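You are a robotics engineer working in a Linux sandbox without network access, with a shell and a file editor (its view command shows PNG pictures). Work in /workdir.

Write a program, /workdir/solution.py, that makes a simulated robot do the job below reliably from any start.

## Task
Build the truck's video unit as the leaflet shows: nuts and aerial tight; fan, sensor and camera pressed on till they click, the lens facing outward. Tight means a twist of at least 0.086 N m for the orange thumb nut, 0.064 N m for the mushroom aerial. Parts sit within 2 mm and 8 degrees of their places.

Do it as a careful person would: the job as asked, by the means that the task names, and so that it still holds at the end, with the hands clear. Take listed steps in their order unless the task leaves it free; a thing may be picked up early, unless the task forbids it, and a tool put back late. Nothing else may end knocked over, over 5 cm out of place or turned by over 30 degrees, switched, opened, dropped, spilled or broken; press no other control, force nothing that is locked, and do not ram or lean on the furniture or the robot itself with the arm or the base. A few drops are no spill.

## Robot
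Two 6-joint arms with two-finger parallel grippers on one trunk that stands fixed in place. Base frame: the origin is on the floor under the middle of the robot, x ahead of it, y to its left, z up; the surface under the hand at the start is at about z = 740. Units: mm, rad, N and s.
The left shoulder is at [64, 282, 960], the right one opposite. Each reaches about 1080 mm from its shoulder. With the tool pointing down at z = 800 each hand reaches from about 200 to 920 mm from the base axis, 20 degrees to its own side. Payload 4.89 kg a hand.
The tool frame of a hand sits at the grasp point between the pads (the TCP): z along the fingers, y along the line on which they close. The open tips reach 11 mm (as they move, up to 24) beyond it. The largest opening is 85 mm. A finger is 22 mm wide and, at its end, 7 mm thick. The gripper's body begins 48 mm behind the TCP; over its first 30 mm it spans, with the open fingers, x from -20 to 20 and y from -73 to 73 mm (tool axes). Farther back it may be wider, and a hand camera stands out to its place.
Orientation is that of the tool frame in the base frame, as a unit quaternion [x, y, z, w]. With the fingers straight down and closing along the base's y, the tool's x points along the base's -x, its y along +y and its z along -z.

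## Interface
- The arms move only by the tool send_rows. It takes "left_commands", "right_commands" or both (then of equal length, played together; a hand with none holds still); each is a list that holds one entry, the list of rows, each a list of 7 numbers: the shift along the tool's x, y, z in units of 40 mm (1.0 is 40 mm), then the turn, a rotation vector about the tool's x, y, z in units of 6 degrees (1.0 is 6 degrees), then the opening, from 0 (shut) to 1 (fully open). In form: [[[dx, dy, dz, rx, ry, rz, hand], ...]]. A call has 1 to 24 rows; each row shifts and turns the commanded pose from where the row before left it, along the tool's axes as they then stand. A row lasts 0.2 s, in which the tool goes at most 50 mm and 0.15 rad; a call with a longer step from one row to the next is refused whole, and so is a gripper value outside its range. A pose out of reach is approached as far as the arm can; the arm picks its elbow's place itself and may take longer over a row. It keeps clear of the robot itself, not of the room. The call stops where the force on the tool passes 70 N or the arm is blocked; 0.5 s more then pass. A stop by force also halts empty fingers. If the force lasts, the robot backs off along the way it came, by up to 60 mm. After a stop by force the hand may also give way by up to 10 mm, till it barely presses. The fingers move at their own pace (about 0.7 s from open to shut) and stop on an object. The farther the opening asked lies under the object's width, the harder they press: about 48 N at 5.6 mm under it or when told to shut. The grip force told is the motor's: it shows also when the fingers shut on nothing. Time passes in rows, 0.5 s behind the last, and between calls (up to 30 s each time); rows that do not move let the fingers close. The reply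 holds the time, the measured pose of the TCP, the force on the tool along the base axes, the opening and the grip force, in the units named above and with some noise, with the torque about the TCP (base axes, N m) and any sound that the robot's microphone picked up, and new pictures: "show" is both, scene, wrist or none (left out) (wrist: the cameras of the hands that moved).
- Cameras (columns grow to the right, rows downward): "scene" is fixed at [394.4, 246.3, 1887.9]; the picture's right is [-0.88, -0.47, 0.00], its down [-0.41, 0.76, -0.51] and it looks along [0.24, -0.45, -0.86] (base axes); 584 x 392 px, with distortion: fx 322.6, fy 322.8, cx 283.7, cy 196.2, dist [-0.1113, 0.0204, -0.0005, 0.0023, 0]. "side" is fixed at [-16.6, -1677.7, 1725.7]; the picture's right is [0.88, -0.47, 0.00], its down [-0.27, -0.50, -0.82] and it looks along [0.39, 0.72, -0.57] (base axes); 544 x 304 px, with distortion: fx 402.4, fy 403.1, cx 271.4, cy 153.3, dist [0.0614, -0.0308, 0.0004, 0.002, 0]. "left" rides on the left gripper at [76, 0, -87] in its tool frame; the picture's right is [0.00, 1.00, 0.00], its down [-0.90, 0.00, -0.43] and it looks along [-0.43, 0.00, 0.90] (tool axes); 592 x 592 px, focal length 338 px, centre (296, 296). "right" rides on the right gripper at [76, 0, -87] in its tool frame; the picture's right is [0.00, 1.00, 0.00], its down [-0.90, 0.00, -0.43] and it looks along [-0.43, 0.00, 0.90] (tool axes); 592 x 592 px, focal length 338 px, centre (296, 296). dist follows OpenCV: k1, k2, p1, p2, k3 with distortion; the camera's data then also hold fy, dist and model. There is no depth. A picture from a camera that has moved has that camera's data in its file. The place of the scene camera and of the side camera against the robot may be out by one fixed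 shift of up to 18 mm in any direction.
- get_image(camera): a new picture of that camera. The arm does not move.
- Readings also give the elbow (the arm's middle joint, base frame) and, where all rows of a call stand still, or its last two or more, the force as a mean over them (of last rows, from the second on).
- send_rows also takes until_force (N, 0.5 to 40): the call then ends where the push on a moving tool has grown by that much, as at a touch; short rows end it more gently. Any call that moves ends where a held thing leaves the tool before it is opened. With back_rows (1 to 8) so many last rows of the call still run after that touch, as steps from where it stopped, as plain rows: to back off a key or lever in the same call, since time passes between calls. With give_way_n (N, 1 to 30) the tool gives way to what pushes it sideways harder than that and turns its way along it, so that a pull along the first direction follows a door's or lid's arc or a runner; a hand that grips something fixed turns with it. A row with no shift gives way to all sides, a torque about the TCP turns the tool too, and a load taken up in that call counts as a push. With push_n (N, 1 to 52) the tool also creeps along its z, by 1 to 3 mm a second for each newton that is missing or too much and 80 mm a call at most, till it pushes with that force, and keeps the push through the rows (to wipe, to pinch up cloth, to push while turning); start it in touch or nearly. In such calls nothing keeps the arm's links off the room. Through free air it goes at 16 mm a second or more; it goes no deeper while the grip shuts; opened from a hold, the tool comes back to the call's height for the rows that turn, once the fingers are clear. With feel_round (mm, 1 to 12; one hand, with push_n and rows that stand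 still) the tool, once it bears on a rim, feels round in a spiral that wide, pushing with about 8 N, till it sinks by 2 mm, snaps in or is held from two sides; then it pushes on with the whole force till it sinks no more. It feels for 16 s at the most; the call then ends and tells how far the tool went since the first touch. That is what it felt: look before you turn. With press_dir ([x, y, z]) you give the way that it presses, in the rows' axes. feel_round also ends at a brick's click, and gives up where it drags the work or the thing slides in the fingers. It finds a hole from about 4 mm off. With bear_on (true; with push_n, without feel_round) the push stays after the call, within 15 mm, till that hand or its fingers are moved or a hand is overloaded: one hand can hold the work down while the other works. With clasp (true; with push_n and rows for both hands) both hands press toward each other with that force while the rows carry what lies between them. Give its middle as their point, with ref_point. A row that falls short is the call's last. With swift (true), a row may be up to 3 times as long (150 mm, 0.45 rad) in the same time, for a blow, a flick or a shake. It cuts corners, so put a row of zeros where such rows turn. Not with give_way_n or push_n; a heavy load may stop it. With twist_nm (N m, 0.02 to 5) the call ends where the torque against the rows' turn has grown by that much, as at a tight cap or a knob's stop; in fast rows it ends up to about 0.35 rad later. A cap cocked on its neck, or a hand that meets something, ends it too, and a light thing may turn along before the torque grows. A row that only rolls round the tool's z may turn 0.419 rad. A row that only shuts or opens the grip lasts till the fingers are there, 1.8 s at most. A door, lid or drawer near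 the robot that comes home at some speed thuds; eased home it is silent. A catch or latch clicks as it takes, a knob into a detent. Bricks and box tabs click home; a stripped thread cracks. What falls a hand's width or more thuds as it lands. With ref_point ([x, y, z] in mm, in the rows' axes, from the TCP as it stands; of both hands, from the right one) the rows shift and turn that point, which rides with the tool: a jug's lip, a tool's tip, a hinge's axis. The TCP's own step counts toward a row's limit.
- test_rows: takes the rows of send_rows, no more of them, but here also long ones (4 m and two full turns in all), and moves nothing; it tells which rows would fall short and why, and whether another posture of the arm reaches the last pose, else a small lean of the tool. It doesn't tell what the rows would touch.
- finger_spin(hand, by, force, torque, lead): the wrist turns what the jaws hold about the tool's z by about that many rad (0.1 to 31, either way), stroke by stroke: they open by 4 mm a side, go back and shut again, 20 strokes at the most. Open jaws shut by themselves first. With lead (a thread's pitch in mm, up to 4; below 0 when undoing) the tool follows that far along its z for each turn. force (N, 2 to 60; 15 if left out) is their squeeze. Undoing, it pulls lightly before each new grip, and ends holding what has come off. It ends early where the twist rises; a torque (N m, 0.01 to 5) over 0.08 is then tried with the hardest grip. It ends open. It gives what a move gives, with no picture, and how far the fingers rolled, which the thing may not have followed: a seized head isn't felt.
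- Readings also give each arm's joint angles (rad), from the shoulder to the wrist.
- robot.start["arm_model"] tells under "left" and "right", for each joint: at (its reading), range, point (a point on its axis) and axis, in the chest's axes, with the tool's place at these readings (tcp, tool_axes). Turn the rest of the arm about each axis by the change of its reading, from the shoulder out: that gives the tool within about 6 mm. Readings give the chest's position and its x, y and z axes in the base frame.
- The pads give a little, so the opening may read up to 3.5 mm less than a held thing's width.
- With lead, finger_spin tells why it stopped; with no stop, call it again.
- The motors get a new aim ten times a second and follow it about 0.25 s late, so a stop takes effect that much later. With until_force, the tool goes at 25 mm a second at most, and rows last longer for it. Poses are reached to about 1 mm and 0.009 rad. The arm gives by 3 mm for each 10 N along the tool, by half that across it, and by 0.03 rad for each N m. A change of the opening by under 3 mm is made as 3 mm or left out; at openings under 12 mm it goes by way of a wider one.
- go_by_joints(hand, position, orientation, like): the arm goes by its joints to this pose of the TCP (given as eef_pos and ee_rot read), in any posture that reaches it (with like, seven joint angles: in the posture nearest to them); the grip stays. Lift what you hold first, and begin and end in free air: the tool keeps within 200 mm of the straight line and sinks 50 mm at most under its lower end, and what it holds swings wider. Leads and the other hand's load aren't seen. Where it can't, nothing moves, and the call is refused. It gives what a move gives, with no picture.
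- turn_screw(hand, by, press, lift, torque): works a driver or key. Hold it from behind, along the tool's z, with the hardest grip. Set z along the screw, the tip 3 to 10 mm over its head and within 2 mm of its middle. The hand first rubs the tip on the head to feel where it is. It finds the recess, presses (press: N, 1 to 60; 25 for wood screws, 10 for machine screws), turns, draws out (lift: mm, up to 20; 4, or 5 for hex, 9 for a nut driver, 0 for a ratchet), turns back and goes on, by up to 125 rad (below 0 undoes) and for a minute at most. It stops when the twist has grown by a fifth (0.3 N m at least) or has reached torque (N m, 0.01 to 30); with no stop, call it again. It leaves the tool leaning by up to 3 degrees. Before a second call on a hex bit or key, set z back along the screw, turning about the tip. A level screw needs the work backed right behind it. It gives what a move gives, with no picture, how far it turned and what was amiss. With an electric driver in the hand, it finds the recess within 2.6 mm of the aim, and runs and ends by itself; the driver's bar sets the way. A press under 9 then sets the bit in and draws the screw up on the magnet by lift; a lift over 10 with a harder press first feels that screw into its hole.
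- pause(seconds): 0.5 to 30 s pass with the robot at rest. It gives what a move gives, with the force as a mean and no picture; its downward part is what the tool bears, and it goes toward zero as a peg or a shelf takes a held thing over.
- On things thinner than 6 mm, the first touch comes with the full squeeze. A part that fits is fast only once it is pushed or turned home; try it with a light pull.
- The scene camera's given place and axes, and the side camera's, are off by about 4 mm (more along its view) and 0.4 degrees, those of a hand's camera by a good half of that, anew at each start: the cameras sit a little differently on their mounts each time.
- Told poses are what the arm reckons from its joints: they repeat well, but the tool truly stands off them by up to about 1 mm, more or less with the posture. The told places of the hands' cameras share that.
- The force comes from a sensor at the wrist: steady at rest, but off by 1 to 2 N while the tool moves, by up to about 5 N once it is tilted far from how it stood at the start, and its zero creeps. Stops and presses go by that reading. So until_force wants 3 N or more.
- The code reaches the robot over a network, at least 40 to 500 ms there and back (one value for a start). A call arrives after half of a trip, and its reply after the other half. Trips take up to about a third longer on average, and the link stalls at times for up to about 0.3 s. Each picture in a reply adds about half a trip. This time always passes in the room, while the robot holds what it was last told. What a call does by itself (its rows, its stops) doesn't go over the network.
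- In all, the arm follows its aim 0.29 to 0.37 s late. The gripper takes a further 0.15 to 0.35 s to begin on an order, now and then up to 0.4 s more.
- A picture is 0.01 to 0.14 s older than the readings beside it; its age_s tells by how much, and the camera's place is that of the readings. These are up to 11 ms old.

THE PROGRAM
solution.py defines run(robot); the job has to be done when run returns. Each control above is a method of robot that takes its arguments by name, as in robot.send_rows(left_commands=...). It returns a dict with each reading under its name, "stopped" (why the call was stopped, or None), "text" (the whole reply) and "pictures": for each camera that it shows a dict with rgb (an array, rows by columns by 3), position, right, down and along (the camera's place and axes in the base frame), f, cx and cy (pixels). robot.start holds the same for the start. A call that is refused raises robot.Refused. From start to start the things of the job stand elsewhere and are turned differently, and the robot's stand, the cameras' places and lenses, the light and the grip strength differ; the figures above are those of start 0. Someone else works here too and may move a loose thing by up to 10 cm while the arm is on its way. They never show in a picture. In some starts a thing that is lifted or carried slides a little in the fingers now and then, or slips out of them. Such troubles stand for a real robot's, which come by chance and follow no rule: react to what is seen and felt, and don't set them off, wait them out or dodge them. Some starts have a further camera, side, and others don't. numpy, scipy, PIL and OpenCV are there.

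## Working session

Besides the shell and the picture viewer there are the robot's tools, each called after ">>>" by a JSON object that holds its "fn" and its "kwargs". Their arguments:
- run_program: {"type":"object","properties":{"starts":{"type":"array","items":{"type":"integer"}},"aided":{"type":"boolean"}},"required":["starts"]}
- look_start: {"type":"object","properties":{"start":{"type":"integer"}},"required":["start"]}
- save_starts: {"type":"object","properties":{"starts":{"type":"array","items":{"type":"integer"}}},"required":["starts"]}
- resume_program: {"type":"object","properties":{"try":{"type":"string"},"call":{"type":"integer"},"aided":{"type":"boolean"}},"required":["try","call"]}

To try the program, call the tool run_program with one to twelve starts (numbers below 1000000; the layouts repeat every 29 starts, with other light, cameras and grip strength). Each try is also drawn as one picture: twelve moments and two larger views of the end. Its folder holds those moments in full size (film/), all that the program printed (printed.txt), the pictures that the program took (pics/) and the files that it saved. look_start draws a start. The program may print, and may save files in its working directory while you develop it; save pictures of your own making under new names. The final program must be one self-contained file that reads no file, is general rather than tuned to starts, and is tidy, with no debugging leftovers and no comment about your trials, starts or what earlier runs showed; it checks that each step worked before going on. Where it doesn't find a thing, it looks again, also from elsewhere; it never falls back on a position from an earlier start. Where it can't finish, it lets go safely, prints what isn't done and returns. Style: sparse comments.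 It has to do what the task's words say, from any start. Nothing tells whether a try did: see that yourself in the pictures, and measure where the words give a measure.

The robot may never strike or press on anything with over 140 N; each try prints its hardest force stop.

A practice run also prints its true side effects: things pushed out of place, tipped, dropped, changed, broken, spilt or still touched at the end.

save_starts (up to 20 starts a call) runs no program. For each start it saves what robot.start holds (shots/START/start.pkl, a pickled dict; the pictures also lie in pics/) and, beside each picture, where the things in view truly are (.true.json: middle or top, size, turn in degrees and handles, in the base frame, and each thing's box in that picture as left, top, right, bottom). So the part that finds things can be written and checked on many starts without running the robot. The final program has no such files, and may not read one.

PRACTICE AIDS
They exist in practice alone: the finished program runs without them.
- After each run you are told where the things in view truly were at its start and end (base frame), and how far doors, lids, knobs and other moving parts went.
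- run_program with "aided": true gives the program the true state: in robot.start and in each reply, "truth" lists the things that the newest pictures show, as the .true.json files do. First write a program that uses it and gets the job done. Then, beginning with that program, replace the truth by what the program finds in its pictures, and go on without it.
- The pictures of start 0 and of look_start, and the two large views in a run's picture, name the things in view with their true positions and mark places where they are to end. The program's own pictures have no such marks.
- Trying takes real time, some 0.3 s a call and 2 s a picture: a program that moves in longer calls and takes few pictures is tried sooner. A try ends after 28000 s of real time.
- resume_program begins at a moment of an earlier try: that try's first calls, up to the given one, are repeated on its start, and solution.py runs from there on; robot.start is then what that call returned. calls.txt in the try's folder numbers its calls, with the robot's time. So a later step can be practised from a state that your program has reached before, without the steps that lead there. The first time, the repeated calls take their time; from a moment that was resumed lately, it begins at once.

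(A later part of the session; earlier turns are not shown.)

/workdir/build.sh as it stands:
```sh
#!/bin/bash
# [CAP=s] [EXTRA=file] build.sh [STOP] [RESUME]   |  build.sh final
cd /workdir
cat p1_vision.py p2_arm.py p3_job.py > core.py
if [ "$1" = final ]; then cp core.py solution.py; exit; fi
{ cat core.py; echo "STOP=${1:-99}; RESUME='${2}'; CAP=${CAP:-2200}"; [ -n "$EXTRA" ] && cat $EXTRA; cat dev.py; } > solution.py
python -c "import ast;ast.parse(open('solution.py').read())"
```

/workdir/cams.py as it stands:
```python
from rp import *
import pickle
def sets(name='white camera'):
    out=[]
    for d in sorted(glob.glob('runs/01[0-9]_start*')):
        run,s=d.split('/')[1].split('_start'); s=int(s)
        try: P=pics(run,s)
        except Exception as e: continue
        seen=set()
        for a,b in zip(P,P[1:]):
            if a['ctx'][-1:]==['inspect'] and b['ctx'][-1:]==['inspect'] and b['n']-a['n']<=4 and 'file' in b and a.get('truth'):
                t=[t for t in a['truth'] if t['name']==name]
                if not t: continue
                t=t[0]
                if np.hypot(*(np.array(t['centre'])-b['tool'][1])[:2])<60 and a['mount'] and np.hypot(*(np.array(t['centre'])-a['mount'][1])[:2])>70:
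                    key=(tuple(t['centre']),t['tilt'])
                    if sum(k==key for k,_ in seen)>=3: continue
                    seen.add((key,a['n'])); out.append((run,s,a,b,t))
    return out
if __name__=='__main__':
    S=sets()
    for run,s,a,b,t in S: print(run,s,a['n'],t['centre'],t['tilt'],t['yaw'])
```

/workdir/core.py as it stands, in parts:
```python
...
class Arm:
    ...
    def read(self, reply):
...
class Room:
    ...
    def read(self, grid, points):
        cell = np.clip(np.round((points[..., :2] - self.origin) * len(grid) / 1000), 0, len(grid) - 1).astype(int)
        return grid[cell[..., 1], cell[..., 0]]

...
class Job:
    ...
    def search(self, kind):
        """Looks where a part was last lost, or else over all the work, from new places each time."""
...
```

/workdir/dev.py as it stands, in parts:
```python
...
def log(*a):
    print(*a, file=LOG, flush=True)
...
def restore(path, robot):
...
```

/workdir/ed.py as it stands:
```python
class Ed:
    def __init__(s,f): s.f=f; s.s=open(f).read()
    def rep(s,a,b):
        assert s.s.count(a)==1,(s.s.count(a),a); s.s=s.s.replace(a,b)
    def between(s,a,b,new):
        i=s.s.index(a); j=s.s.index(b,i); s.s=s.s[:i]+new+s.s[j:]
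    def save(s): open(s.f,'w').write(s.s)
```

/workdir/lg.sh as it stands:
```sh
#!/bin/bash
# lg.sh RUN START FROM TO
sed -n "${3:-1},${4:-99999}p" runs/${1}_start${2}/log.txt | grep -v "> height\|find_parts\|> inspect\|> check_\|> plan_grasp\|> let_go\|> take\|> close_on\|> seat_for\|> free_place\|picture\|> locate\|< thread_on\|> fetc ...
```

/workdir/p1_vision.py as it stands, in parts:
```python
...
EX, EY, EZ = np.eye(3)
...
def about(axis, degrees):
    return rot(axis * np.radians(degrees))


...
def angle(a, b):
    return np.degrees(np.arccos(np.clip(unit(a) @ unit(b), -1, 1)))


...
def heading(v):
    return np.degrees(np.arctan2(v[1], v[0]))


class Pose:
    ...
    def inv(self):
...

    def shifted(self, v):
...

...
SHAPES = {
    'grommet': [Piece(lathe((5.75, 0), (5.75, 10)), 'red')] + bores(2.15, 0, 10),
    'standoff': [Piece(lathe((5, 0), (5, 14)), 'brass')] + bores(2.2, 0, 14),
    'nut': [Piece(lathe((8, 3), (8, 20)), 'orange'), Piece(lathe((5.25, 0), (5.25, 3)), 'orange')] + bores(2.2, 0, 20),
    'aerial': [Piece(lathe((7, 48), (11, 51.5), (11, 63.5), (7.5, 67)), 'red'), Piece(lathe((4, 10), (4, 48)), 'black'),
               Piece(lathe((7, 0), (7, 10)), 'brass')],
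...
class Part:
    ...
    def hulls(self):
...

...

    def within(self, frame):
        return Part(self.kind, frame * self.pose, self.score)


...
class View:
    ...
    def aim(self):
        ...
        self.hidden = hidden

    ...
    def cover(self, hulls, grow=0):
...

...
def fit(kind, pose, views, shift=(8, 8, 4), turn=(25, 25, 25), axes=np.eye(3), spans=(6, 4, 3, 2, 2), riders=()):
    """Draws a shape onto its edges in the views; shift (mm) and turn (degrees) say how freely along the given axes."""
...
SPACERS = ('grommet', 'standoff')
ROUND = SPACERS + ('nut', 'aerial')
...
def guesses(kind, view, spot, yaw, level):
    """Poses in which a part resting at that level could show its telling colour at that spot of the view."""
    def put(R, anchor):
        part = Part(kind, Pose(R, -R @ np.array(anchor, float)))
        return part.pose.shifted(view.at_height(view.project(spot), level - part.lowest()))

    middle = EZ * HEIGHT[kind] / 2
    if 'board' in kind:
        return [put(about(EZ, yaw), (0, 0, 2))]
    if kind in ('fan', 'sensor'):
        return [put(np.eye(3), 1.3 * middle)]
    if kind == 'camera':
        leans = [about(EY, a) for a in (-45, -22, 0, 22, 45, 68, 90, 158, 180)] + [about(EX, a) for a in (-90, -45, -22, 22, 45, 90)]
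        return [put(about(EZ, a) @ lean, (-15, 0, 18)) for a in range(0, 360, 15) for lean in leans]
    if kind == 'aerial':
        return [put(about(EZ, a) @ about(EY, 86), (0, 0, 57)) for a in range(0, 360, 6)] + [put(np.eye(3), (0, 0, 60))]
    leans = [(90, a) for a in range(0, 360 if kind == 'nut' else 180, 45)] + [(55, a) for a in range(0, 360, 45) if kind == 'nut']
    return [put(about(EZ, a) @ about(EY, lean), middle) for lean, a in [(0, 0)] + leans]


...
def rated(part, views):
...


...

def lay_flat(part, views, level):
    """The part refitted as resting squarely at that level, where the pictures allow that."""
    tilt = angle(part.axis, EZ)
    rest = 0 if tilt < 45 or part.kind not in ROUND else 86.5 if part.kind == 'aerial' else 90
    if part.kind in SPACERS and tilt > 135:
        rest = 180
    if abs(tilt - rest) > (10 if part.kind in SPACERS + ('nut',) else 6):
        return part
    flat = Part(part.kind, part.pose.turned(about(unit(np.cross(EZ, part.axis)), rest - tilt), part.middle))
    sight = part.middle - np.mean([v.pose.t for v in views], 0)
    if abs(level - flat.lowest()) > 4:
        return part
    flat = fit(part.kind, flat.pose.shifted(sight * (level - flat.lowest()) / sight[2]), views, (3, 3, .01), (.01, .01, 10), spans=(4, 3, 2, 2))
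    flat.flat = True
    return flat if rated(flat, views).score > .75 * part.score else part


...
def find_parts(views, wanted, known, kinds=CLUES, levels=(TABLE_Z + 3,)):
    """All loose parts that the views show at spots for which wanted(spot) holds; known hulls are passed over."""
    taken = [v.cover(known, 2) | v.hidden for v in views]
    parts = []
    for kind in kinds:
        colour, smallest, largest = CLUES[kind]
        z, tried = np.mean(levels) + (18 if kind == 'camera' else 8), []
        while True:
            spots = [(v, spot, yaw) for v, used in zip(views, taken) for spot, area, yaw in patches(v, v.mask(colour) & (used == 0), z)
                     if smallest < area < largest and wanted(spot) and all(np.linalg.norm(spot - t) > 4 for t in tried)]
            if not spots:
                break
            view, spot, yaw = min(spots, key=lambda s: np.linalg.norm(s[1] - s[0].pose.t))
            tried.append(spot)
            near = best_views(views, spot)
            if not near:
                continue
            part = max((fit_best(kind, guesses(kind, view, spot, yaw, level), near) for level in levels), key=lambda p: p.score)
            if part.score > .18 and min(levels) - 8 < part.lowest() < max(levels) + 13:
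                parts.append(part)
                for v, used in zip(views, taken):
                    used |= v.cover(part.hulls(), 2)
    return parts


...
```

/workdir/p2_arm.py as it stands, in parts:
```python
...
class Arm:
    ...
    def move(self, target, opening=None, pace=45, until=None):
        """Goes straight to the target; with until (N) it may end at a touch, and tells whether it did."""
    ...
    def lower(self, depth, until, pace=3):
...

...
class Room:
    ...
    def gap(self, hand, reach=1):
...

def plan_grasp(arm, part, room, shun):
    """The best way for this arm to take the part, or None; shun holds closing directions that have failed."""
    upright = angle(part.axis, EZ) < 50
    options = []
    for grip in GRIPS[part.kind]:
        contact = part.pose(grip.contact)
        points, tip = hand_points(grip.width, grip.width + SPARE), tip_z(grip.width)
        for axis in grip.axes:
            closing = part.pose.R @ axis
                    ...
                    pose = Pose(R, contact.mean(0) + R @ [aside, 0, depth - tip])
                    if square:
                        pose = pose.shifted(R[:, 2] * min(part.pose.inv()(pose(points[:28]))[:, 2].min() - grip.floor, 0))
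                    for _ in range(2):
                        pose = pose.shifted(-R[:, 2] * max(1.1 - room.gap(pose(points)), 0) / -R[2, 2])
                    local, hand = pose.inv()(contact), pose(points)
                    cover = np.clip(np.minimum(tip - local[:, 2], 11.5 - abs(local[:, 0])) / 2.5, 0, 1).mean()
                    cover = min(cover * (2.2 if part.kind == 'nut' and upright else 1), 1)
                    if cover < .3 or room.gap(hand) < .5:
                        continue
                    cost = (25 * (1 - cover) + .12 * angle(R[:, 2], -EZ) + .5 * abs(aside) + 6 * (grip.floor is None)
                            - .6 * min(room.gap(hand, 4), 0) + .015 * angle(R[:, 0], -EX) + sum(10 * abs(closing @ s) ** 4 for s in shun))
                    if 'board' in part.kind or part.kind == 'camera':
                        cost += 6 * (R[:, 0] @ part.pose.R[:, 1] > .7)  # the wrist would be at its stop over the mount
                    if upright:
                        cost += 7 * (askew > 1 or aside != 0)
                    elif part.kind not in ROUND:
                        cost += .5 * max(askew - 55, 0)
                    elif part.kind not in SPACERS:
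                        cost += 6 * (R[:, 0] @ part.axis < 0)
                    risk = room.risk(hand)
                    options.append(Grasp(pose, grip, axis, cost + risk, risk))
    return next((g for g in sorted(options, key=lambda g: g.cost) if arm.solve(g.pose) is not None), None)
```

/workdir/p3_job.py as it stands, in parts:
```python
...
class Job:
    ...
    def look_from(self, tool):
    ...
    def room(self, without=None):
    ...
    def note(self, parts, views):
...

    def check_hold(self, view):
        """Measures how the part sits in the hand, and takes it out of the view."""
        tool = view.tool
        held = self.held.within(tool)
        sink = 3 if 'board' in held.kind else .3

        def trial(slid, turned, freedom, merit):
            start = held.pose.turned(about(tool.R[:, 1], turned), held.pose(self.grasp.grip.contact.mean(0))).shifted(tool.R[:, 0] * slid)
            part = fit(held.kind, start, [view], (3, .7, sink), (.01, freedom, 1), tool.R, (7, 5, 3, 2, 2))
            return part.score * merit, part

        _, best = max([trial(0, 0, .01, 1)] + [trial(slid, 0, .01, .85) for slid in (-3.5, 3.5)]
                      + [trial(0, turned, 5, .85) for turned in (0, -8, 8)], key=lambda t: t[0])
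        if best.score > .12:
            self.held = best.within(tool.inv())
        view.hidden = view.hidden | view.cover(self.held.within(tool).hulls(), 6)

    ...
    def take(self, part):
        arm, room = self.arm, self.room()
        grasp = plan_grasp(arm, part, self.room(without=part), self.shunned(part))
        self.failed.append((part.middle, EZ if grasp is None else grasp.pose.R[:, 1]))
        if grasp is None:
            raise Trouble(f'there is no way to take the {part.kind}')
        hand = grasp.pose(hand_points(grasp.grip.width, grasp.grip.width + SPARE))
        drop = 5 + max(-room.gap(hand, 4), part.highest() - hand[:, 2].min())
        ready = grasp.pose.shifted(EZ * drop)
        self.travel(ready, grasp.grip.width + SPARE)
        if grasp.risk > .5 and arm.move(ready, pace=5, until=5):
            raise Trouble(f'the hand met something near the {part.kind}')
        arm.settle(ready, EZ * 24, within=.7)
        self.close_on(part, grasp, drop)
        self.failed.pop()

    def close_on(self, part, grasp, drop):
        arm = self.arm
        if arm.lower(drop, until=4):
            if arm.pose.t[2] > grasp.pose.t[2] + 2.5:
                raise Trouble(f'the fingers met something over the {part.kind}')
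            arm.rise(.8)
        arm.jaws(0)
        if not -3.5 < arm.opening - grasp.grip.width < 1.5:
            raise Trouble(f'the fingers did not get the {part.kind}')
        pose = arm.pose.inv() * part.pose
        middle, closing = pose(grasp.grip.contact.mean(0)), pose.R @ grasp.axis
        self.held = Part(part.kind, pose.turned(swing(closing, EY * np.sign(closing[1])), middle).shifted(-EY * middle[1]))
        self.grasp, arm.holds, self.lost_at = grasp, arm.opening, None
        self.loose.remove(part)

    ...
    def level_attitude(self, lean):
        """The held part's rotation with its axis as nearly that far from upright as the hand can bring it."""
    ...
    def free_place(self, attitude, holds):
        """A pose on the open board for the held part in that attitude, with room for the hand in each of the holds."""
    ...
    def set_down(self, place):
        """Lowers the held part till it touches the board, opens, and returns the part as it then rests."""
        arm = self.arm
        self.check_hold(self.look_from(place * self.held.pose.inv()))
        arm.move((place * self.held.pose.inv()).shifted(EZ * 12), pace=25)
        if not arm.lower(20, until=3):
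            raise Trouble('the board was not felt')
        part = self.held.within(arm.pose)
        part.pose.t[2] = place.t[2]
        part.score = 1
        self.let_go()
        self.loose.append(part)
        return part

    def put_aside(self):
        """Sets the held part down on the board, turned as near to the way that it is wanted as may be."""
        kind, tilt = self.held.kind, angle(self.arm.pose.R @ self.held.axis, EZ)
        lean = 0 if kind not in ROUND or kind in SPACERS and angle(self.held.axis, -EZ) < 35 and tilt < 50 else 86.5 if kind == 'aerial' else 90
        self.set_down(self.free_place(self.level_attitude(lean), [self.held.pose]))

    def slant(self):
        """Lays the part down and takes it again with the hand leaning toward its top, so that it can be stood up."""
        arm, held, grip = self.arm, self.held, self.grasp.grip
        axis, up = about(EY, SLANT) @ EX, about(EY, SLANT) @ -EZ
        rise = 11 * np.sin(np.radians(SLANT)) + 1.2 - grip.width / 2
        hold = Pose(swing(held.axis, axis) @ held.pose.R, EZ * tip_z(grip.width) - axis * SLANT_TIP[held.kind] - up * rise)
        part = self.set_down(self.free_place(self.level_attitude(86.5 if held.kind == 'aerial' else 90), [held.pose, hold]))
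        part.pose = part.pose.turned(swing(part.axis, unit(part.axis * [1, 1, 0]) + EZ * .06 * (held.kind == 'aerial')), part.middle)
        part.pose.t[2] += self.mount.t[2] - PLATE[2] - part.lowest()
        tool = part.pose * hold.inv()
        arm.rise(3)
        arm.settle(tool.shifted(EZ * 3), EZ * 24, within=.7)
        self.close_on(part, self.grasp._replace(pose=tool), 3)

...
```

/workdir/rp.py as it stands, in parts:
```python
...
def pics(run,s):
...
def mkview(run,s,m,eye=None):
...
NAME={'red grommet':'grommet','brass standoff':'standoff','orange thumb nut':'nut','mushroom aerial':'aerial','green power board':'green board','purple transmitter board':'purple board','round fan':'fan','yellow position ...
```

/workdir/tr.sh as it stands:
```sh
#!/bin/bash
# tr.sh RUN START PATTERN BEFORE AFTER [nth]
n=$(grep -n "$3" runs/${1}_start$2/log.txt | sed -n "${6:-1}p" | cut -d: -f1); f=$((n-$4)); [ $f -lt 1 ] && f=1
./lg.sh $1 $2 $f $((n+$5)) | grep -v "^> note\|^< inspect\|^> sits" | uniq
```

```bash
cd /workdir && python - <<'E'
from ed import Ed
e=Ed('p1_vision.py')
e.rep('''                    used |= v.cover(part.hulls(), 2)
    return parts
''','''                    used |= v.cover(part.hulls(), 2)
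    return [p for p in parts if not any(q.score > p.score and p.overlaps(q) for q in parts)]
''')
e.rep('''    def within(self, frame):
''','''    def overlaps(self, other):
        width = np.ptp(SHAPES[self.kind][0].points[:, 0])
        return np.linalg.norm(self.middle - other.middle) < (.8 * width if self.kind == other.kind else 6)

    def within(self, frame):
''')
e.save()
e=Ed('p2_arm.py')
e.rep('''def plan_grasp(''','''def way_up(tool):
    """The steepest way up, per millimetre of height, on which the pads stay as far from a part as they are."""
    way = EZ - tool.R[:, 1] * tool.R[2, 1]
    return way / way[2]


def plan_grasp(''')
e.rep('''                    if cover < .3 or room.gap(hand) < .5:
''','''                    if cover < .3 or min(room.gap(hand + way_up(pose) * up) for up in (0, 10, 22)) < .5:
''')
e.rep('''                        cost += .5 * max(askew - 55, 0)
''','''                        cost += .5 * max(askew - 55, 0) + 20 * (askew > 100 and R[:, 2] @ part.pose.R[:, 0] < -.1)  # not lens down
''')
e.save()
e=Ed('p3_job.py')
e.rep("ready = grasp.pose.shifted(EZ * drop)","ready = grasp.pose.shifted(way_up(grasp.pose) * drop)")
e.rep('''        if arm.lower(drop, until=4):
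''','''        if arm.move(arm.aim.shifted(-way_up(grasp.pose) * drop), pace=3, until=4):
''')
e.between("    def put_aside(self):","    def slant(self):",'''    def put_aside(self):
        """Sets the held part down on the board, turned as near to the way that it is wanted as may be."""
        held, kind = self.held, self.held.kind
        askew, tilt = angle(held.axis, -EZ), angle(self.arm.pose.R @ held.axis, EZ)
        if kind not in ROUND or kind in SPACERS and askew < 35 and tilt < 50:
            lean, holds = 90 * (askew > 100), [held.pose]
        else:
            lean, holds = resting_tilt(kind), [held.pose, Pose(about(EZ, 180), np.zeros(3)) * held.pose]
        self.set_down(self.free_place(self.level_attitude(lean), holds))

''')
e.rep("self.level_attitude(86.5 if held.kind == 'aerial' else 90)","self.level_attitude(resting_tilt(held.kind))")
e.rep("    def check_hold(self, view):","    def check_hold(self, view, turns=(0, -8, 8)):")
e.rep("for turned in (0, -8, 8)]","for turned in turns]")
e.rep("self.check_hold(self.look_from(place * self.held.pose.inv()))","self.check_hold(self.look_from(place * self.held.pose.inv()), turns=())")
e.save()
e=Ed('p1_vision.py')
e.rep('''def lay_flat(''','''def resting_tilt(kind):
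    """The angle between the vertical and the axis of a round part that lies on its side."""
    return 86.5 if kind == 'aerial' else 90


def lay_flat(''')
e.rep("else 86.5 if part.kind == 'aerial' else 90","else resting_tilt(part.kind)")
e.rep("about(EZ, a) @ about(EY, 86), (0, 0, 57)","about(EZ, a) @ about(EY, resting_tilt(kind)), (0, 0, 57)")
e.save()
E
./build.sh 99; cat > c4.py <<'E'
from cams import *
import sys,time
def F(x): return 'P(%.1f %.1f %.1f|z%s y%s h%.0f)' % (*x.t, np.round(x.R[:, 2], 2), np.round(x.R[:, 1], 2), heading(x.R[:, 0]))
for run,s,a,b,t in sets():
    if run!='012' or t['tilt']==0 or (t['tilt']==180 and a['n']>700): continue
    V=[mkview(run,s,m) for m in (a,b)]; c=np.array(t['centre'])
    job=restore(run,s,a['n']); job.arm=job.arms[a['side']]
    job.loose=[p for p in job.loose if np.hypot(*(p.middle-c)[:2])>45]
    found=find_parts(V,lambda p:np.hypot(*(p-c)[:2])<45,[],['camera'])
    p=job.note(found,V)[0]
    tw=rated(fit('camera',p.pose*Pose(about(EX,180),[0,0,28]),V,spans=(7,5,3,2,2)),V)
    g=plan_grasp(job.arm,p,job.room(without=p),[])
    print(s,a['n'],t['tilt'],len(found),'s%.2f twin %.2f'%(p.score,tw.score),g and (F(g.pose),g.grip.width,'%.1f %.1f'%(g.cost,g.risk),'askew %.0f'%angle(g.pose.R[:,2],-p.axis)))
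E
python c4.py
```

```text
16 551 47 1 s0.26 twin 0.16 ('P(749.6 320.2 772.2|z[ 0.01  0.28 -0.96] y[-1.  0. -0.] h-90)', 24, '10.4 0.0', 'askew 64')
16 570 180 1 s0.43 twin 0.36 ('P(732.2 247.0 773.0|z[ 0.52  0.33 -0.79] y[-0.53  0.84  0.01] h-148)', 24, '55.0 0.0', 'askew 141')
16 628 180 1 s0.44 twin 0.35 ('P(734.6 209.1 772.9|z[ 0.   -0.62 -0.79] y[-1.   -0.01  0.  ] h-89)', 24, '54.8 0.0', 'askew 140')
16 693 180 1 s0.47 twin 0.37 ('P(810.2 206.3 772.8|z[ 0.   -0.62 -0.79] y[ 1.  0. -0.] h90)', 24, '55.9 0.0', 'askew 141')
20 559 20 1 s0.40 twin 0.28 ('P(679.9 315.9 772.3|z[-0.32  0.12 -0.94] y[ 0.81  0.54 -0.2 ] h120)', 29.5, '16.3 0.0', 'askew 33')
20 566 20 1 s0.42 twin 0.29 ('P(679.5 315.9 771.4|z[-0.31  0.12 -0.94] y[ 0.82  0.54 -0.2 ] h120)', 29.5, '16.3 0.0', 'askew 33')
20 573 20 1 s0.43 twin 0.29 ('P(672.4 318.9 773.7|z[-0.01 -0.34 -0.94] y[-0.58  0.77 -0.27] h-146)', 24, '17.3 14.4', 'askew 0')
3 64 23 1 s0.39 twin 0.27 ('P(592.2 165.6 773.3|z[ 0.37  0.01 -0.93] y[0.8  0.5  0.33] h118)', 24, '3.6 0.0', 'askew 0')
3 508 20 1 s0.41 twin 0.28 ('P(590.8 165.5 774.0|z[ 0.33  0.   -0.94] y[0.82 0.49 0.29] h118)', 24, '3.3 0.0', 'askew 0')
3 519 20 1 s0.40 twin 0.30 ('P(590.6 165.5 773.8|z[ 0.33 -0.   -0.95] y[0.82 0.49 0.28] h118)', 24, '3.2 0.0', 'askew 0')
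6 585 19 1 s0.40 twin 0.28 ('P(485.5 197.4 771.9|z[ 0.29 -0.06 -0.95] y[ 0.17  0.98 -0.01] h170)', 24, '4.8 2.4', 'askew 0')
```

```bash
cd /workdir && ./tr.sh 012 12 "did not get the grommet" 12 40 | cut -c1-260; echo; ./tr.sh 012 25 "did not get the grommet" 12 12 | cut -c1-260;
```

```text
< note [<green board 728.9 202.0 751.6 ax[0. 0. 1.] s0.32 low745.1>, <purple board 639.1 49.0 750.0 ax[-0.13 -0.01 0.99] s0.39 low739.6>, <camera 633.9 184.2 751.1 ax[ 0.06 -0.15 0.99] s0.29 low735.4>, <grommet 712.8 106.9 750.1 a
< locate <grommet 712.8 106.9 750.1 ax[-0. 0. 1.] s0.42 low745.1> truth [712.0, 107.0, 751.0] tilt 0 yaw 25.0
< plan_grasp G(P(712.8 106.9 770.7|z[ 0. -0. -1.] h176) w11.5 cost4.2 risk0.0)
#68 t86.8 left=1 -> [712.9, 106.3, 830.5] F[-0.3, 0.0, -0.1] w18.8 
#69 t88.0 left=2 -> [712.5, 106.9, 784.7] F[-0.2, -0.2, -0.2] w18.8 
#70 t89.7 left=5 until_force=4 -> [712.8, 106.7, 770.8] F[-0.3, -0.1, 0.0] w18.8 
#71 t91.0 left=1 -> [712.7, 106.6, 770.8] F[-0.1, 0.1, 0.0] w0.0 
!!! TROUBLE the fingers did not get the grommet
> recover []
#72 t92.8 left=1 -> [712.7, 106.6, 770.8] F[0.0, -0.1, 0.0] w8.1 
#73 t94.1 left=3 -> [712.9, 106.6, 830.7] F[-0.2, 0.0, -0.9] w8.1 
CHECKPOINT call 73 step 0 t94 cpu 5
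> install [0]
#74 t95.7 left=4 -> [726.6, 146.3, 844.8] F[0.1, 0.0, -0.2] w85.3 
#77 t98.1 left=2 -> [653.7, 160.4, 844.5] F[0.0, 0.0, -0.5] w85.3 
< note [<green board 728.8 201.7 751.6 ax[0. 0. 1.] s0.30 low745.1>, <camera 634.1 180.8 753.1 ax[ 0. -0. 1.] s0.29 low739.1>, <grommet 670.8 184.8 750.1 ax[-0. 0. 1.] s0.41 low745.1>]
< locate <grommet 670.8 184.8 750.1 ax[-0. 0. 1.] s0.41 low745.1> truth [670.0, 185.0, 751.0] tilt 0 yaw 93.0
< plan_grasp G(P(670.8 184.8 770.7|z[ 0. -0. -1.] h177) w11.5 cost1.4 risk0.0)
#80 t101.9 left=4 -> [671.0, 184.1, 830.1] F[-0.6, 0.1, 0.1] w18.3 
#81 t103.0 left=2 -> [670.7, 184.5, 784.1] F[0.0, 0.0, 0.1] w18.3 
#82 t104.7 left=5 until_force=4 -> [670.9, 184.5, 771.0] F[0.1, 0.1, 0.2] w18.3 
#83 t106.1 left=1 -> [670.9, 184.5, 771.0] F[0.1, 0.1, 0.1] w11.3 
< close_on <grommet 0.1 0.0 20.9 ax[ 0. -0. -1.] s0.00 low15.9>
> thread_on [Step('grommet', -20, -20, 0, 0, 37, 40)]
< seat_for [P(-20.0 -20.0 0.0|z[0. 0. 1.] h110), 1.18]
#84 t107.4 left=3 -> [670.8, 184.5, 832.1] F[-0.3, 0.4, -0.4] w11.3 
#85 t109.0 left=4 -> [804.0, 68.4, 832.4] F[-0.4, 0.4, 0.1] w11.3 
< check_hold <grommet -0.5 -0.9 20.9 ax[ 0.17 -0. -0.98] s0.42 low15.0>
< check_mount P(765.9 54.9 750.1|z[ 0. -0. 1.] h-90) yaw -90.13 True
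#88 t111.6 left=2 -> [748.8, 76.6, 832.0] F[-0.2, -0.4, -0.6] w11.3 
#89 t112.5 left=1 -> [748.6, 76.4, 823.8] F[-0.3, -0.5, -0.1] w11.3 
#91 t115.7 left=6 until_force=8 -> [748.9, 76.1, 813.5] F[0.3, 0.8, 3.1] w11.3 
< height 37.73

< note [<camera 817.1 166.3 759.9 ax[ 0. -0. 1.] s0.34 low745.9>, <grommet 900.3 116.3 744.9 ax[-0. 0. 1.] s0.60 low739.9>, <standoff 875.6 54.4 752.9 ax[0. 0. 1.] s0.28 low745.9>, <standoff 873.8 22.8 750.9 ax[-0.04 1. -0. ] s0.2
< locate <grommet 900.3 116.3 744.9 ax[-0. 0. 1.] s0.60 low739.9> truth [900.0, 118.0, 745.0] tilt 0 yaw 68.0
< plan_grasp G(P(900.3 116.3 765.5|z[ 0. -0. -1.] h177) w11.5 cost1.4 risk0.0)
#121 t167.1 left=16 -> [899.3, 116.5, 833.3] F[0.5, 0.0, -0.9] w18.8 
#122 t168.4 left=2 -> [899.4, 116.7, 782.1] F[0.4, -0.2, -0.7] w18.8 
#123 t169.4 left=1 -> [900.1, 115.7, 779.5] F[-0.1, -0.3, -0.6] w18.8 
#124 t171.2 left=5 until_force=4 -> [900.3, 115.7, 766.7] F[0.6, -0.2, 0.5] w18.8 
#125 t172.8 left=1 -> [900.3, 115.7, 766.7] F[0.6, -0.4, 0.3] w0.0 
!!! TROUBLE the fingers did not get the grommet
> recover []
#126 t174.9 left=1 -> [900.3, 115.6, 766.7] F[0.6, -0.1, 0.3] w8.1 
#127 t176.5 left=4 -> [899.5, 116.5, 833.3] F[0.1, -0.5, -1.0] w8.1 
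CHECKPOINT call 127 step 2 t176 cpu 10
> install [2]
#128 t180.3 left=15 -> [802.6, -96.2, 847.6] F[0.4, -0.3, 0.0] w85.3 
#131 t182.8 left=2 -> [816.7, -23.2, 848.0] F[-0.1, -0.1, -1.0] w85.3 
```

```bash
cd /workdir && cat > h1.py <<'E'
from rp import *
import sys
INV={v:k for k,v in NAME.items()}
rows=[]
for d in sorted(glob.glob('runs/01[12]_start*')):
    run,s=d.split('/')[1].split('_start'); s=int(s)
    P=pics(run,s); L=open(d+'/log.txt').read().split('\n')
    after={}
    for i,l in enumerate(L):
        g=re.match(r'\s+#(\d+) picture',l)
        if g:
            for k in L[i+1:i+4]:
                if '< check_hold' in k: after[int(g.group(1))]=k.strip()[13:]; break
    for m in P:
        if m['n'] in after and m['held'] and m.get('truth'):
            kind,R,t=m['held']; tool=Pose(*m['tool']); p=Part(kind,tool*Pose(R,t))
            T=[x for x in m['truth'] if x['name']==INV[kind]]
            if not T: continue
            x=min(T,key=lambda x:np.linalg.norm(p.middle-x['centre']))
            ax=np.array([float(v) for v in re.search(r'ax\[(.*?)\]',after[m['n']]).group(1).split()])
            est=angle(tool.R@ax,EZ); pri=angle(p.axis,EZ); tr=x['tilt']
            if kind in SPACERS: est,pri,tr=[min(a,180-a) for a in (est,pri,tr)]
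            if abs(est-pri)>2 or abs(tr-pri)>3: print(run,s,m['n'],m['ctx'][-1],kind,'prior %.0f est %.0f true %.0f'%(pri,est,tr),after[m['n']].split('] ')[1], np.round(tool.R.T@(np.array(x['centre'])-p.middle),1))
            rows.append(kind)
print(len(rows))
E
python h1.py
```

```text
011 0 98 thread_on grommet prior 0 est 2 true 1 s0.38 low15.7> [ 0.3 -0.5  1.2]
011 0 172 thread_on green board prior 0 est 5 true 0 s0.50 low15.3> [ 1.  -0.1  1. ]
011 0 220 thread_on standoff prior 0 est 3 true 0 s0.41 low13.3> [-0.1 -0.6  0.5]
011 0 247 thread_on standoff prior 0 est 3 true 0 s0.48 low12.3> [ 0.2  0.1 -0.4]
011 0 305 thread_on purple board prior 0 est 7 true 0 s0.49 low13.7> [ 0.1  0.5 -1.5]
011 0 318 thread_on purple board prior 0 est 2 true 7 s0.47 low13.4> [ 0.3 -0.2 -1. ]
011 0 332 thread_on purple board prior 0 est 0 true 8 s0.46 low13.4> [ 0.5 -0.7 -1.6]
011 0 343 set_down purple board prior 1 est 1 true 8 s0.45 low13.5> [-0.3  0.  -1.1]
011 0 405 set_down nut prior 90 est 93 true 90 s0.45 low9.5> [-0.1  0.2 -0.2]
011 0 464 set_down nut prior 90 est 89 true 94 s0.34 low13.0> [1.8 0.  0.1]
011 0 607 thread_on sensor prior 1 est 3 true 4 s0.41 low10.4> [ 0.2 -0.8  2.7]
011 0 653 thread_on aerial prior 0 est 3 true 3 s0.34 low4.9> [-1.2  1.2  2.7]
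011 13 75 thread_on grommet prior 0 est 2 true 0 s0.46 low14.1> [-1.1  0.8  0.2]
011 13 372 set_down nut prior 90 est 96 true 90 s0.48 low12.4> [ 1.1 -0.9 -0.3]
011 13 394 set_down nut prior 90 est 92 true 90 s0.43 low9.3> [ 0.3 -0.6  0.3]
011 13 640 thread_on aerial prior 0 est 3 true 2 s0.36 low4.5> [-0.8 -0.5  0.9]
011 21 208 thread_on standoff prior 0 est 4 true 0 s0.44 low11.8> [ 0.3 -0.9  0.1]
011 21 239 thread_on standoff prior 0 est 4 true 0 s0.31 low11.9> [-1.  -0.5  0. ]
011 21 367 set_down nut prior 90 est 94 true 91 s0.45 low11.3> [ 0.8 -0.4  0.7]
011 21 428 set_down nut prior 90 est 93 true 90 s0.49 low9.7> [ 0.6  0.1 -0.3]
011 21 557 thread_on sensor prior 0 est 5 true 3 s0.51 low9.7> [0.5 0.3 2. ]
011 21 623 thread_on aerial prior 0 est 3 true 1 s0.34 low4.7> [-0.6 -0.6 -0.1]
011 26 151 set_down grommet prior 90 est 88 true 90 s0.43 low16.0> [ 1.6  0.  -1.2]
011 26 237 thread_on standoff prior 0 est 6 true 0 s0.28 low11.8> [-0.3  0.1 -0.2]
011 26 263 thread_on standoff prior 0 est 4 true 0 s0.39 low13.0> [-0.6 -0.2 -0.3]
011 26 293 set_down standoff prior 90 est 87 true 90 s0.45 low16.3> [-0.2  0.  -0.4]
011 26 358 set_down nut prior 89 est 93 true 89 s0.41 low12.0> [ 0.   0.6 -0.2]
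011 26 544 thread_on sensor prior 0 est 5 true 8 s0.57 low11.9> [ 1.  -0.4  2.5]
011 26 569 thread_on sensor prior 0 est 2 true 7 s0.56 low11.1> [ 1.3 -0.2  2.9]
011 26 616 thread_on aerial prior 0 est 3 true 1 s0.28 low4.8> [-0.5  0.5  1.7]
011 26 767 thread_on aerial prior 0 est 3 true 1 s0.24 low4.7> [-0.  -0.5  0.9]
011 26 854 set_down aerial prior 87 est 89 true 89 s0.41 low10.5> [ 0.4  0.5 -0.4]
012 12 87 thread_on grommet prior 0 est 10 true 1 s0.42 low15.0> [ 1.1 -0.1 -1.5]
012 12 112 thread_on grommet prior 0 est 10 true 0 s0.34 low14.9> [ 1.1 -0.8 -0.8]
012 12 138 thread_on grommet prior 1 est 10 true 1 s0.36 low14.0> [ 1.3 -1.2 -1. ]
012 12 165 set_down grommet prior 90 est 83 true 90 s0.29 low12.7> [ 1.2 -0.3 -0.8]
012 12 176 thread_on grommet prior 0 est 5 true 0 s0.45 low14.9> [-0.5  0.2 -0.2]
012 12 233 thread_on standoff prior 0 est 6 true 0 s0.48 low11.7> [ 0.1 -0.5 -0.2]
012 12 311 set_down standoff prior 90 est 82 true 90 s0.50 low15.6> [-0.7  0.2 -0.1]
012 12 380 set_down nut prior 90 est 93 true 90 s0.42 low11.5> [ 0.4  0.3 -0.6]
012 12 437 set_down nut prior 90 est 103 true 90 s0.39 low9.3> [ 0.2 -0.2 -0.3]
012 12 455 set_down nut prior 90 est 102 true 90 s0.51 low10.1> [ 0.3 -0.4 -1.5]
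012 12 475 set_down nut prior 90 est 102 true 90 s0.43 low9.5> [ 1.1 -0.6 -0.2]
012 12 621 set_down nut prior 90 est 102 true 90 s0.48 low9.6> [ 0.4 -0.1 -1.3]
012 12 675 set_down nut prior 90 est 102 true 90 s0.49 low9.1> [ 0.7 -1.1 -0.4]
012 12 694 set_down nut prior 90 est 102 true 90 s0.46 low8.7> [ 0.7 -0.2 -0.7]
012 12 712 set_down nut prior 90 est 101 true 89 s0.49 low8.1> [ 0.3 -0.  -1. ]
012 12 730 set_down nut prior 90 est 101 true 90 s0.44 low8.2> [ 0.3 -0.6 -0.7]
012 12 748 set_down nut prior 90 est 102 true 90 s0.41 low8.7> [ 0.8 -1.1 -0.1]
012 12 804 set_down nut prior 90 est 102 true 90 s0.46 low8.6> [ 1.  -0.9 -0.5]
012 12 822 set_down nut prior 90 est 102 true 90 s0.47 low9.5> [ 0.6 -0.7 -0.8]
012 12 840 set_down nut prior 90 est 102 true 90 s0.45 low8.7> [ 0.3 -1.2 -0.8]
012 12 858 set_down nut prior 90 est 102 true 90 s0.44 low9.2> [ 0.6 -0.7 -0.9]
012 12 894 set_down nut prior 90 est 101 true 90 s0.44 low8.7> [ 0.5 -0.7 -1.2]
012 12 930 set_down nut prior 90 est 101 true 90 s0.42 low10.3> [ 0.4 -0.7 -0.6]
012 16 131 thread_on grommet prior 0 est 10 true 0 s0.45 low15.1> [-0.1 -0.  -1.1]
012 16 158 thread_on grommet prior 1 est 9 true 1 s0.43 low15.2> [ 0.1 -0.3 -2. ]
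012 16 236 thread_on standoff prior 1 est 4 true 1 s0.40 low12.9> [ 0.8 -0.  -1.9]
012 16 265 thread_on standoff prior 0 est 3 true 0 s0.43 low13.1> [-0.7 -0.1 -0.5]
012 16 525 thread_on fan prior 0 est 15 true 15 s0.29 low9.8> [-1.  -0.6  1.1]
012 16 563 set_down camera prior 0 est 11 true 138 s0.23 low-4.4> [ 2.9  0.6 -7.6]
012 16 581 thread_on camera prior 0 est 3 true 180 s0.22 low1.9> [ 5.  -0.4  0.6]
012 16 593 thread_on camera prior 0 est 0 true 177 s0.21 low1.9> [ 2.9 -0.2  0. ]
012 16 607 thread_on camera prior 0 est 0 true 177 s0.21 low1.9> [ 3.1 -0.2  0.3]
012 16 621 set_down camera prior 0 est 0 true 177 s0.23 low1.9> [ 3.6 -0.2 -0.5]
012 16 642 thread_on camera prior 0 est 2 true 180 s0.21 low1.3> [ 3.2 -0.7  0.3]
012 16 655 thread_on camera prior 1 est 1 true 178 s0.21 low1.3> [ 4.  -0.6 -0.4]
012 16 672 thread_on camera prior 0 est 0 true 178 s0.21 low1.3> [ 3.4 -0.2 -0.2]
012 16 686 set_down camera prior 0 est 0 true 178 s0.24 low1.3> [ 3.4 -0.7 -0. ]
012 16 704 thread_on camera prior 0 est 0 true 180 s0.20 low1.9> [ 3.9 -0.3 -0.6]
012 16 719 thread_on camera prior 0 est 0 true 180 s0.19 low1.9> [ 4.1 -0.2 -0.4]
012 16 732 thread_on camera prior 0 est 11 true 180 s0.22 low0.2> [ 3.8 -0.   0.2]
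012 16 746 set_down camera prior 0 est 0 true 169 s0.23 low0.2> [ 5.1 -0.6 -0.2]
012 16 765 thread_on camera prior 0 est 0 true 180 s0.33 low1.8> [-3.8  0.   0.2]
012 16 781 thread_on camera prior 0 est 0 true 180 s0.30 low1.9> [-3.1  0.4  0.1]
012 16 798 thread_on camera prior 0 est 0 true 180 s0.31 low2.0> [-2.9  0.2  0.1]
012 16 812 set_down camera prior 0 est 0 true 180 s0.26 low2.1> [-2.5  0.   0. ]
012 16 830 thread_on camera prior 0 est 0 true 180 s0.30 low1.6> [-4.2  0.2 -0.1]
012 16 842 thread_on camera prior 0 est 0 true 180 s0.29 low1.7> [-2.9  0.   0.8]
012 16 856 thread_on camera prior 0 est 0 true 180 s0.32 low1.7> [-3.3  0.2 -0.4]
012 16 869 set_down camera prior 0 est 0 true 180 s0.30 low1.8> [-2.8 -0.2  0.5]
012 16 887 thread_on camera prior 0 est 2 true 180 s0.19 low1.3> [ 3.7 -0.4 -0.4]
012 16 899 thread_on camera prior 0 est 0 true 178 s0.19 low1.3> [ 3.6 -0.1  0.1]
012 16 913 thread_on camera prior 0 est 0 true 178 s0.19 low1.4> [ 3.1 -0.4  0.1]
012 16 927 set_down camera prior 0 est 0 true 178 s0.23 low1.4> [ 3.8 -0.1 -0.5]
012 16 945 thread_on camera prior 0 est 0 true 180 s0.28 low2.5> [-4.1 -0.3  0.1]
012 16 958 thread_on camera prior 0 est 1 true 179 s0.30 low2.7> [-3.3 -0.   0.4]
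012 19 566 thread_on sensor prior 0 est 4 true 1 s0.57 low10.9> [-1.1  0.6 -1.4]
012 19 613 thread_on aerial prior 0 est 2 true 1 s0.36 low7.8> [-0.7  1.2 -0.7]
012 20 247 thread_on standoff prior 0 est 7 true 0 s0.44 low11.8> [ 0.6 -0.2  1.2]
012 20 334 set_down standoff prior 90 est 76 true 90 s0.53 low14.4> [-0.3 -0.2  1.5]
012 20 345 thread_on standoff prior 0 est 3 true 2 s0.36 low14.4> [-1.4 -0.2  0.5]
012 20 534 thread_on fan prior 0 est 0 true 26 s0.23 low15.2> [-0.2 -0.4 -4.1]
012 25 233 thread_on standoff prior 0 est 4 true 0 s0.47 low11.9> [ 1.   0.5 -0.5]
012 25 501 set_down nut prior 90 est 93 true 90 s0.45 low10.5> [ 1.2 -0.2 -0.4]
012 25 713 thread_on aerial prior 0 est 7 true 5 s0.34 low6.5> [0.8 0.5 2.4]
012 3 591 thread_on sensor prior 0 est 3 true 0 s0.67 low10.4> [0.3 0.1 0.2]
012 6 125 set_down grommet prior 90 est 84 true 90 s0.59 low14.7> [ 0.1  0.  -2.1]
012 6 228 thread_on standoff prior 0 est 7 true 0 s0.43 low11.8> [ 0.2  0.4 -0.3]
012 6 257 thread_on standoff prior 0 est 7 true 0 s0.41 low12.1> [-0.5 -0.5 -0.2]
012 6 291 thread_on standoff prior 0 est 8 true 0 s0.40 low11.5> [-0.6 -0.1  0.4]
012 6 471 set_down nut prior 90 est 94 true 89 s0.46 low10.6> [1.6 0.2 0.4]
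012 6 489 set_down nut prior 90 est 94 true 90 s0.42 low9.2> [ 1.3 -0.1  0.9]
012 6 635 thread_on sensor prior 0 est 5 true 3 s0.61 low11.0> [ 1.8 -0.4  0.1]
012 6 677 thread_on aerial prior 0 est 2 true 1 s0.36 low4.6> [ 1.7 -0.6 -0.1]
012 7 260 thread_on standoff prior 0 est 5 true 0 s0.47 low12.3> [0.3 0.  0. ]
012 7 350 thread_on nut prior 0 est 2 true 0 s0.55 low10.4> [-0.3  0.1 -0.6]
012 7 495 thread_on fan prior 0 est 14 true 14 s0.30 low12.6> [-0.8 -0.6 -2.8]
012 7 567 thread_on sensor prior 0 est 3 true 0 s0.66 low10.6> [ 0.4 -0.1 -0.7]
012 7 605 thread_on aerial prior 0 est 3 true 1 s0.39 low4.7> [-0.7 -0.1  0.6]
305
```

```bash
cd /workdir && for s in 7 20 16; do n=$(grep -n "CHECKPOINT.*step 12" runs/012_start$s/log.txt | head -1 | cut -d: -f1); ./lg.sh 012 $s $n $((n+75)) | grep -v "^> note\|^< inspect\|^> sits\|^< note" | uniq | sed -n 1,32p | cut -c1-170; echo; done
```

```text
CHECKPOINT call 480 step 12 t1028 cpu 28
> install [12]
#481 t1029.2 right=1 -> [583.4, 36.2, 831.7] F[-1.1, -0.5, -0.5] w24.4 
#482 t1031.3 right=3 -> [524.2, -35.4, 844.8] F[-0.5, -0.3, -0.6] w84.8 
#485 t1033.8 right=2 -> [456.2, -5.0, 845.2] F[-0.9, 0.0, 0.0] w84.8 
< locate <fan 456.1 -32.2 749.2 ax[ 0.07 -0.23 0.97] s0.31 low740.0> truth [456.0, -33.0, 751.0] tilt 0 yaw 9.0
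< plan_grasp G(P(457.8 -37.3 770.7|z[-0.07 0.23 -0.97] h121) w32 cost10.7 risk0.0)
#488 t1038.3 right=9 -> [457.6, -37.6, 835.9] F[-0.6, 0.6, -0.4] w39.6 
#489 t1039.5 right=2 -> [457.9, -37.6, 789.4] F[-0.8, 0.2, -0.1] w39.6 
#490 t1041.6 right=7 until_force=4 -> [457.9, -37.3, 770.4] F[-1.1, 0.0, -0.3] w39.6 
#491 t1043.2 right=1 -> [458.0, -37.3, 770.5] F[-1.3, -0.2, 0.5] w32.0 
< close_on <fan 0.2 0.0 22.0 ax[ 0. -0. -1.] s0.00 low16.5>
> thread_on [Step('fan', 0, 0, 38.5, 40.3, 43, 46)]
< seat_for [P(0.0 0.0 40.3|z[0. 0. 1.] h80), 0]
#492 t1044.7 right=3 -> [457.2, -37.7, 837.5] F[-0.5, 0.0, -0.7] w32.0 
#493 t1046.0 right=3 -> [575.5, 19.1, 834.3] F[-1.4, -0.6, -0.8] w32.0 
< check_hold <fan -1.2 -0.2 21.9 ax[ 0.24 -0. -0.97] s0.30 low12.6>
< check_mount P(562.2 56.7 750.3|z[-0. 0. 1.] h-89) yaw -89.34 True
#496 t1048.5 right=1 -> [576.1, 19.3, 838.2] F[-0.6, -0.6, -0.5] w32.0 
#497 t1049.7 right=2 -> [562.9, 52.8, 833.5] F[-0.7, -0.5, -0.6] w32.0 
#498 t1050.7 right=1 -> [563.0, 52.7, 830.6] F[-1.3, 0.1, -0.4] w32.0 
#499 t1051.6 right=1 -> [563.0, 52.7, 830.7] F[-1.3, 0.2, -0.1] w32.0 
#500 t1052.6 right=1 -> [563.9, 53.4, 831.8] F[-1.0, 0.0, -0.7] w32.0 
#501 t1053.6 right=1 -> [563.9, 53.4, 831.8] F[-0.9, 0.0, -0.6] w32.0 
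#502 t1054.6 right=1 -> [563.0, 52.8, 830.9] F[-0.9, -0.2, -0.6] w32.0 
#503 t1055.6 right=1 -> [564.4, 52.7, 831.7] F[-1.2, -0.2, -0.8] w32.0 
#505 t1058.7 right=6 until_force=8 -> [564.2, 52.8, 820.0] F[-0.8, 0.1, -0.5] w32.0 
< height 42.69
#506 t1059.9 right=2 until_force=8 -> [564.1, 52.9, 816.0] F[-0.6, 0.1, 0.3] w32.0 
< height 38.69
#507 t1061.9 right=6 push_n=15 -> [564.7, 52.6, 814.7] F[-4.6, -2.6, 14.8] w32.0 T[0.04, -0.06, -0.03] 
#508 t1064.1 right=1 -> [564.7, 52.6, 814.2] F[-1.2, -0.1, -0.1] w39.2 

CHECKPOINT call 516 step 12 t1056 cpu 22
> install [12]
#517 t1057.5 left=2 -> [737.1, 34.5, 899.7] F[0.0, 0.0, 0.3] w24.3 
#518 t1060.7 left=12 -> [429.9, 428.7, 1050.3] F[-0.2, -0.5, 0.4] w24.3 
#519 t1064.8 right=15 -> [879.8, -24.4, 846.7] F[-0.2, -0.5, 1.0] w85.1 
#522 t1067.3 right=2 -> [810.9, -51.5, 846.7] F[0.1, -0.5, 0.7] w85.1 
< locate <fan 833.5 -69.5 746.0 ax[-0.09 -0.23 0.97] s0.27 low736.7> truth [832.0, -70.0, 751.0] tilt 20 yaw 74.0
< plan_grasp G(P(835.1 -71.7 769.4|z[-0.08 0.08 -0.99] h-137) w32 cost20.9 risk0.0)
#525 t1070.5 right=1 -> [835.0, -73.6, 838.3] F[-0.4, -1.1, 0.3] w38.7 
#526 t1071.7 right=2 -> [834.9, -73.5, 786.1] F[0.2, -0.4, 1.2] w38.7 
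#527 t1072.7 right=1 -> [835.7, -72.7, 786.3] F[-0.4, -0.4, 0.6] w38.7 
#528 t1073.6 right=1 -> [835.1, -72.0, 787.4] F[0.0, -0.3, 0.4] w38.7 
#529 t1075.6 right=6 until_force=4 -> [835.1, -72.0, 769.9] F[-0.3, -0.5, 0.7] w38.7 
#530 t1077.2 right=1 -> [835.1, -72.0, 770.0] F[-0.1, -0.8, 0.8] w32.0 
< close_on <fan -0.5 -0.0 24.1 ax[ 0.22 0. -0.98] s0.00 low15.2>
> thread_on [Step('fan', 0, 0, 38.5, 40.3, 43, 46)]
< seat_for [P(0.0 0.0 40.3|z[0. 0. 1.] h-20), 0]
#531 t1078.6 right=3 -> [834.9, -72.0, 842.3] F[0.1, -0.6, 0.7] w32.0 
#532 t1082.3 right=15 -> [734.8, 8.3, 837.5] F[0.6, -1.0, 0.8] w32.0 
< check_hold <fan -1.6 0.3 24.1 ax[ 0.22 -0. -0.98] s0.23 low15.2>
< check_mount P(717.5 55.7 752.0|z[ 0. -0. 1.] h-90) yaw -89.68 True
#535 t1084.9 right=2 -> [718.8, 51.0, 837.8] F[0.7, -0.9, -0.1] w32.0 
#536 t1085.9 right=1 -> [718.8, 51.1, 834.5] F[0.5, -1.1, 0.4] w32.0 
#537 t1086.9 right=1 -> [718.9, 51.1, 834.7] F[0.6, -1.2, 0.7] w32.0 
#538 t1087.8 right=1 -> [718.1, 51.9, 835.6] F[0.3, -0.9, 0.4] w32.0 
#540 t1091.0 right=6 until_force=8 -> [718.4, 52.6, 823.5] F[-0.1, -0.8, 0.7] w32.0 
< height 42.09
#541 t1092.1 right=2 until_force=8 -> [718.3, 52.7, 823.6] F[-1.3, -1.5, 6.5] w32.0 
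< height 42.20
#542 t1094.1 right=6 push_n=15 -> [718.9, 53.2, 822.3] F[-1.2, -0.3, 13.0] w31.7 T[0.13, 0.02, 0.02] 
#543 t1095.9 right=1 -> [718.9, 53.1, 822.3] F[0.2, -0.7, 0.5] w39.2 
> confirm [Step('fan', 0, 0, 38.5, 40.3, 43, 46), P(0.0 0.0 40.3|z[0. 0. 1.] h-20)]

CHECKPOINT call 509 step 12 t1119 cpu 21
> install [12]
#510 t1120.9 left=1 -> [783.9, 38.1, 832.3] F[-0.2, 0.2, -1.3] w24.5 
#511 t1123.4 left=8 -> [824.4, -79.1, 845.6] F[-0.2, 0.2, -0.3] w85.3 
#514 t1126.3 left=2 -> [858.2, -14.4, 846.1] F[-0.7, -0.2, -1.0] w85.3 
< locate <fan 880.2 -32.2 750.9 ax[ 0.04 -0.01 1. ] s0.33 low744.7> truth [880.0, -34.0, 750.0] tilt 19 yaw 42.0
< plan_grasp G(P(877.7 -31.3 771.9|z[ 0.13 -0.04 -0.99] h162) w32 cost12.3 risk0.0)
#517 t1133.0 left=16 -> [877.4, -31.6, 833.0] F[-0.3, -0.2, -0.4] w38.8 
#518 t1134.5 left=2 -> [877.0, -31.4, 786.5] F[-0.2, 0.1, -0.4] w38.8 
#519 t1135.5 left=1 -> [877.7, -30.8, 786.5] F[0.0, -0.3, -0.5] w38.8 
#520 t1137.4 left=5 until_force=4 -> [877.9, -30.8, 772.3] F[-0.5, 0.1, -0.6] w38.8 
#521 t1139.1 left=1 -> [877.9, -30.8, 772.4] F[-0.2, 0.2, -0.1] w32.0 
< close_on <fan 0.3 -0.0 21.7 ax[-0.18 0. -0.98] s0.00 low13.4>
> thread_on [Step('fan', 0, 0, 38.5, 40.3, 43, 46)]
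< seat_for [P(0.0 0.0 40.3|z[0. 0. 1.] h90), 0]
#522 t1140.6 left=3 -> [878.2, -30.9, 836.0] F[-0.1, -0.3, -1.0] w32.0 
#523 t1142.2 left=3 -> [785.7, 50.3, 835.3] F[-0.2, 0.0, -0.8] w32.0 
< check_hold <fan 0.7 -0.7 21.6 ax[-0.43 0. -0.9 ] s0.29 low9.8>
< check_mount P(763.5 59.4 751.1|z[0. 0. 1.] h-90) yaw -89.76 True
#526 t1145.2 left=1 -> [785.6, 50.5, 839.3] F[-0.2, -0.1, -1.3] w32.0 
#527 t1146.5 left=2 -> [755.1, 62.7, 834.4] F[-0.1, 0.1, 0.0] w32.0 
#528 t1147.5 left=1 -> [755.2, 62.6, 830.7] F[-0.7, 0.5, 0.4] w32.0 
#530 t1150.9 left=6 until_force=8 -> [754.9, 62.6, 818.4] F[-0.9, -0.2, -0.2] w32.0 
< height 42.01
#531 t1152.2 left=2 until_force=8 -> [754.6, 62.4, 817.6] F[-1.2, 0.3, 3.6] w32.0 
< height 41.23
#532 t1154.3 left=6 push_n=15 -> [754.6, 62.4, 817.2] F[-3.5, 1.2, 14.0] w32.0 T[0.01, -0.18, 0.0] 
#533 t1156.6 left=1 -> [754.7, 62.4, 816.5] F[-0.6, -0.1, 0.5] w39.4 
> confirm [Step('fan', 0, 0, 38.5, 40.3, 43, 46), P(0.0 0.0 40.3|z[0. 0. 1.] h90)]
#534 t1157.7 left=1 -> [755.3, 63.3, 833.2] F[-0.5, -0.3, -0.6] w39.4 
#535 t1159.7 left=6 -> [776.5, 59.7, 859.9] F[0.2, -0.4, -0.4] w85.3 
< check_mount P(764.5 59.5 751.1|z[0. 0. 1.] h-90) yaw -90.05 True
```

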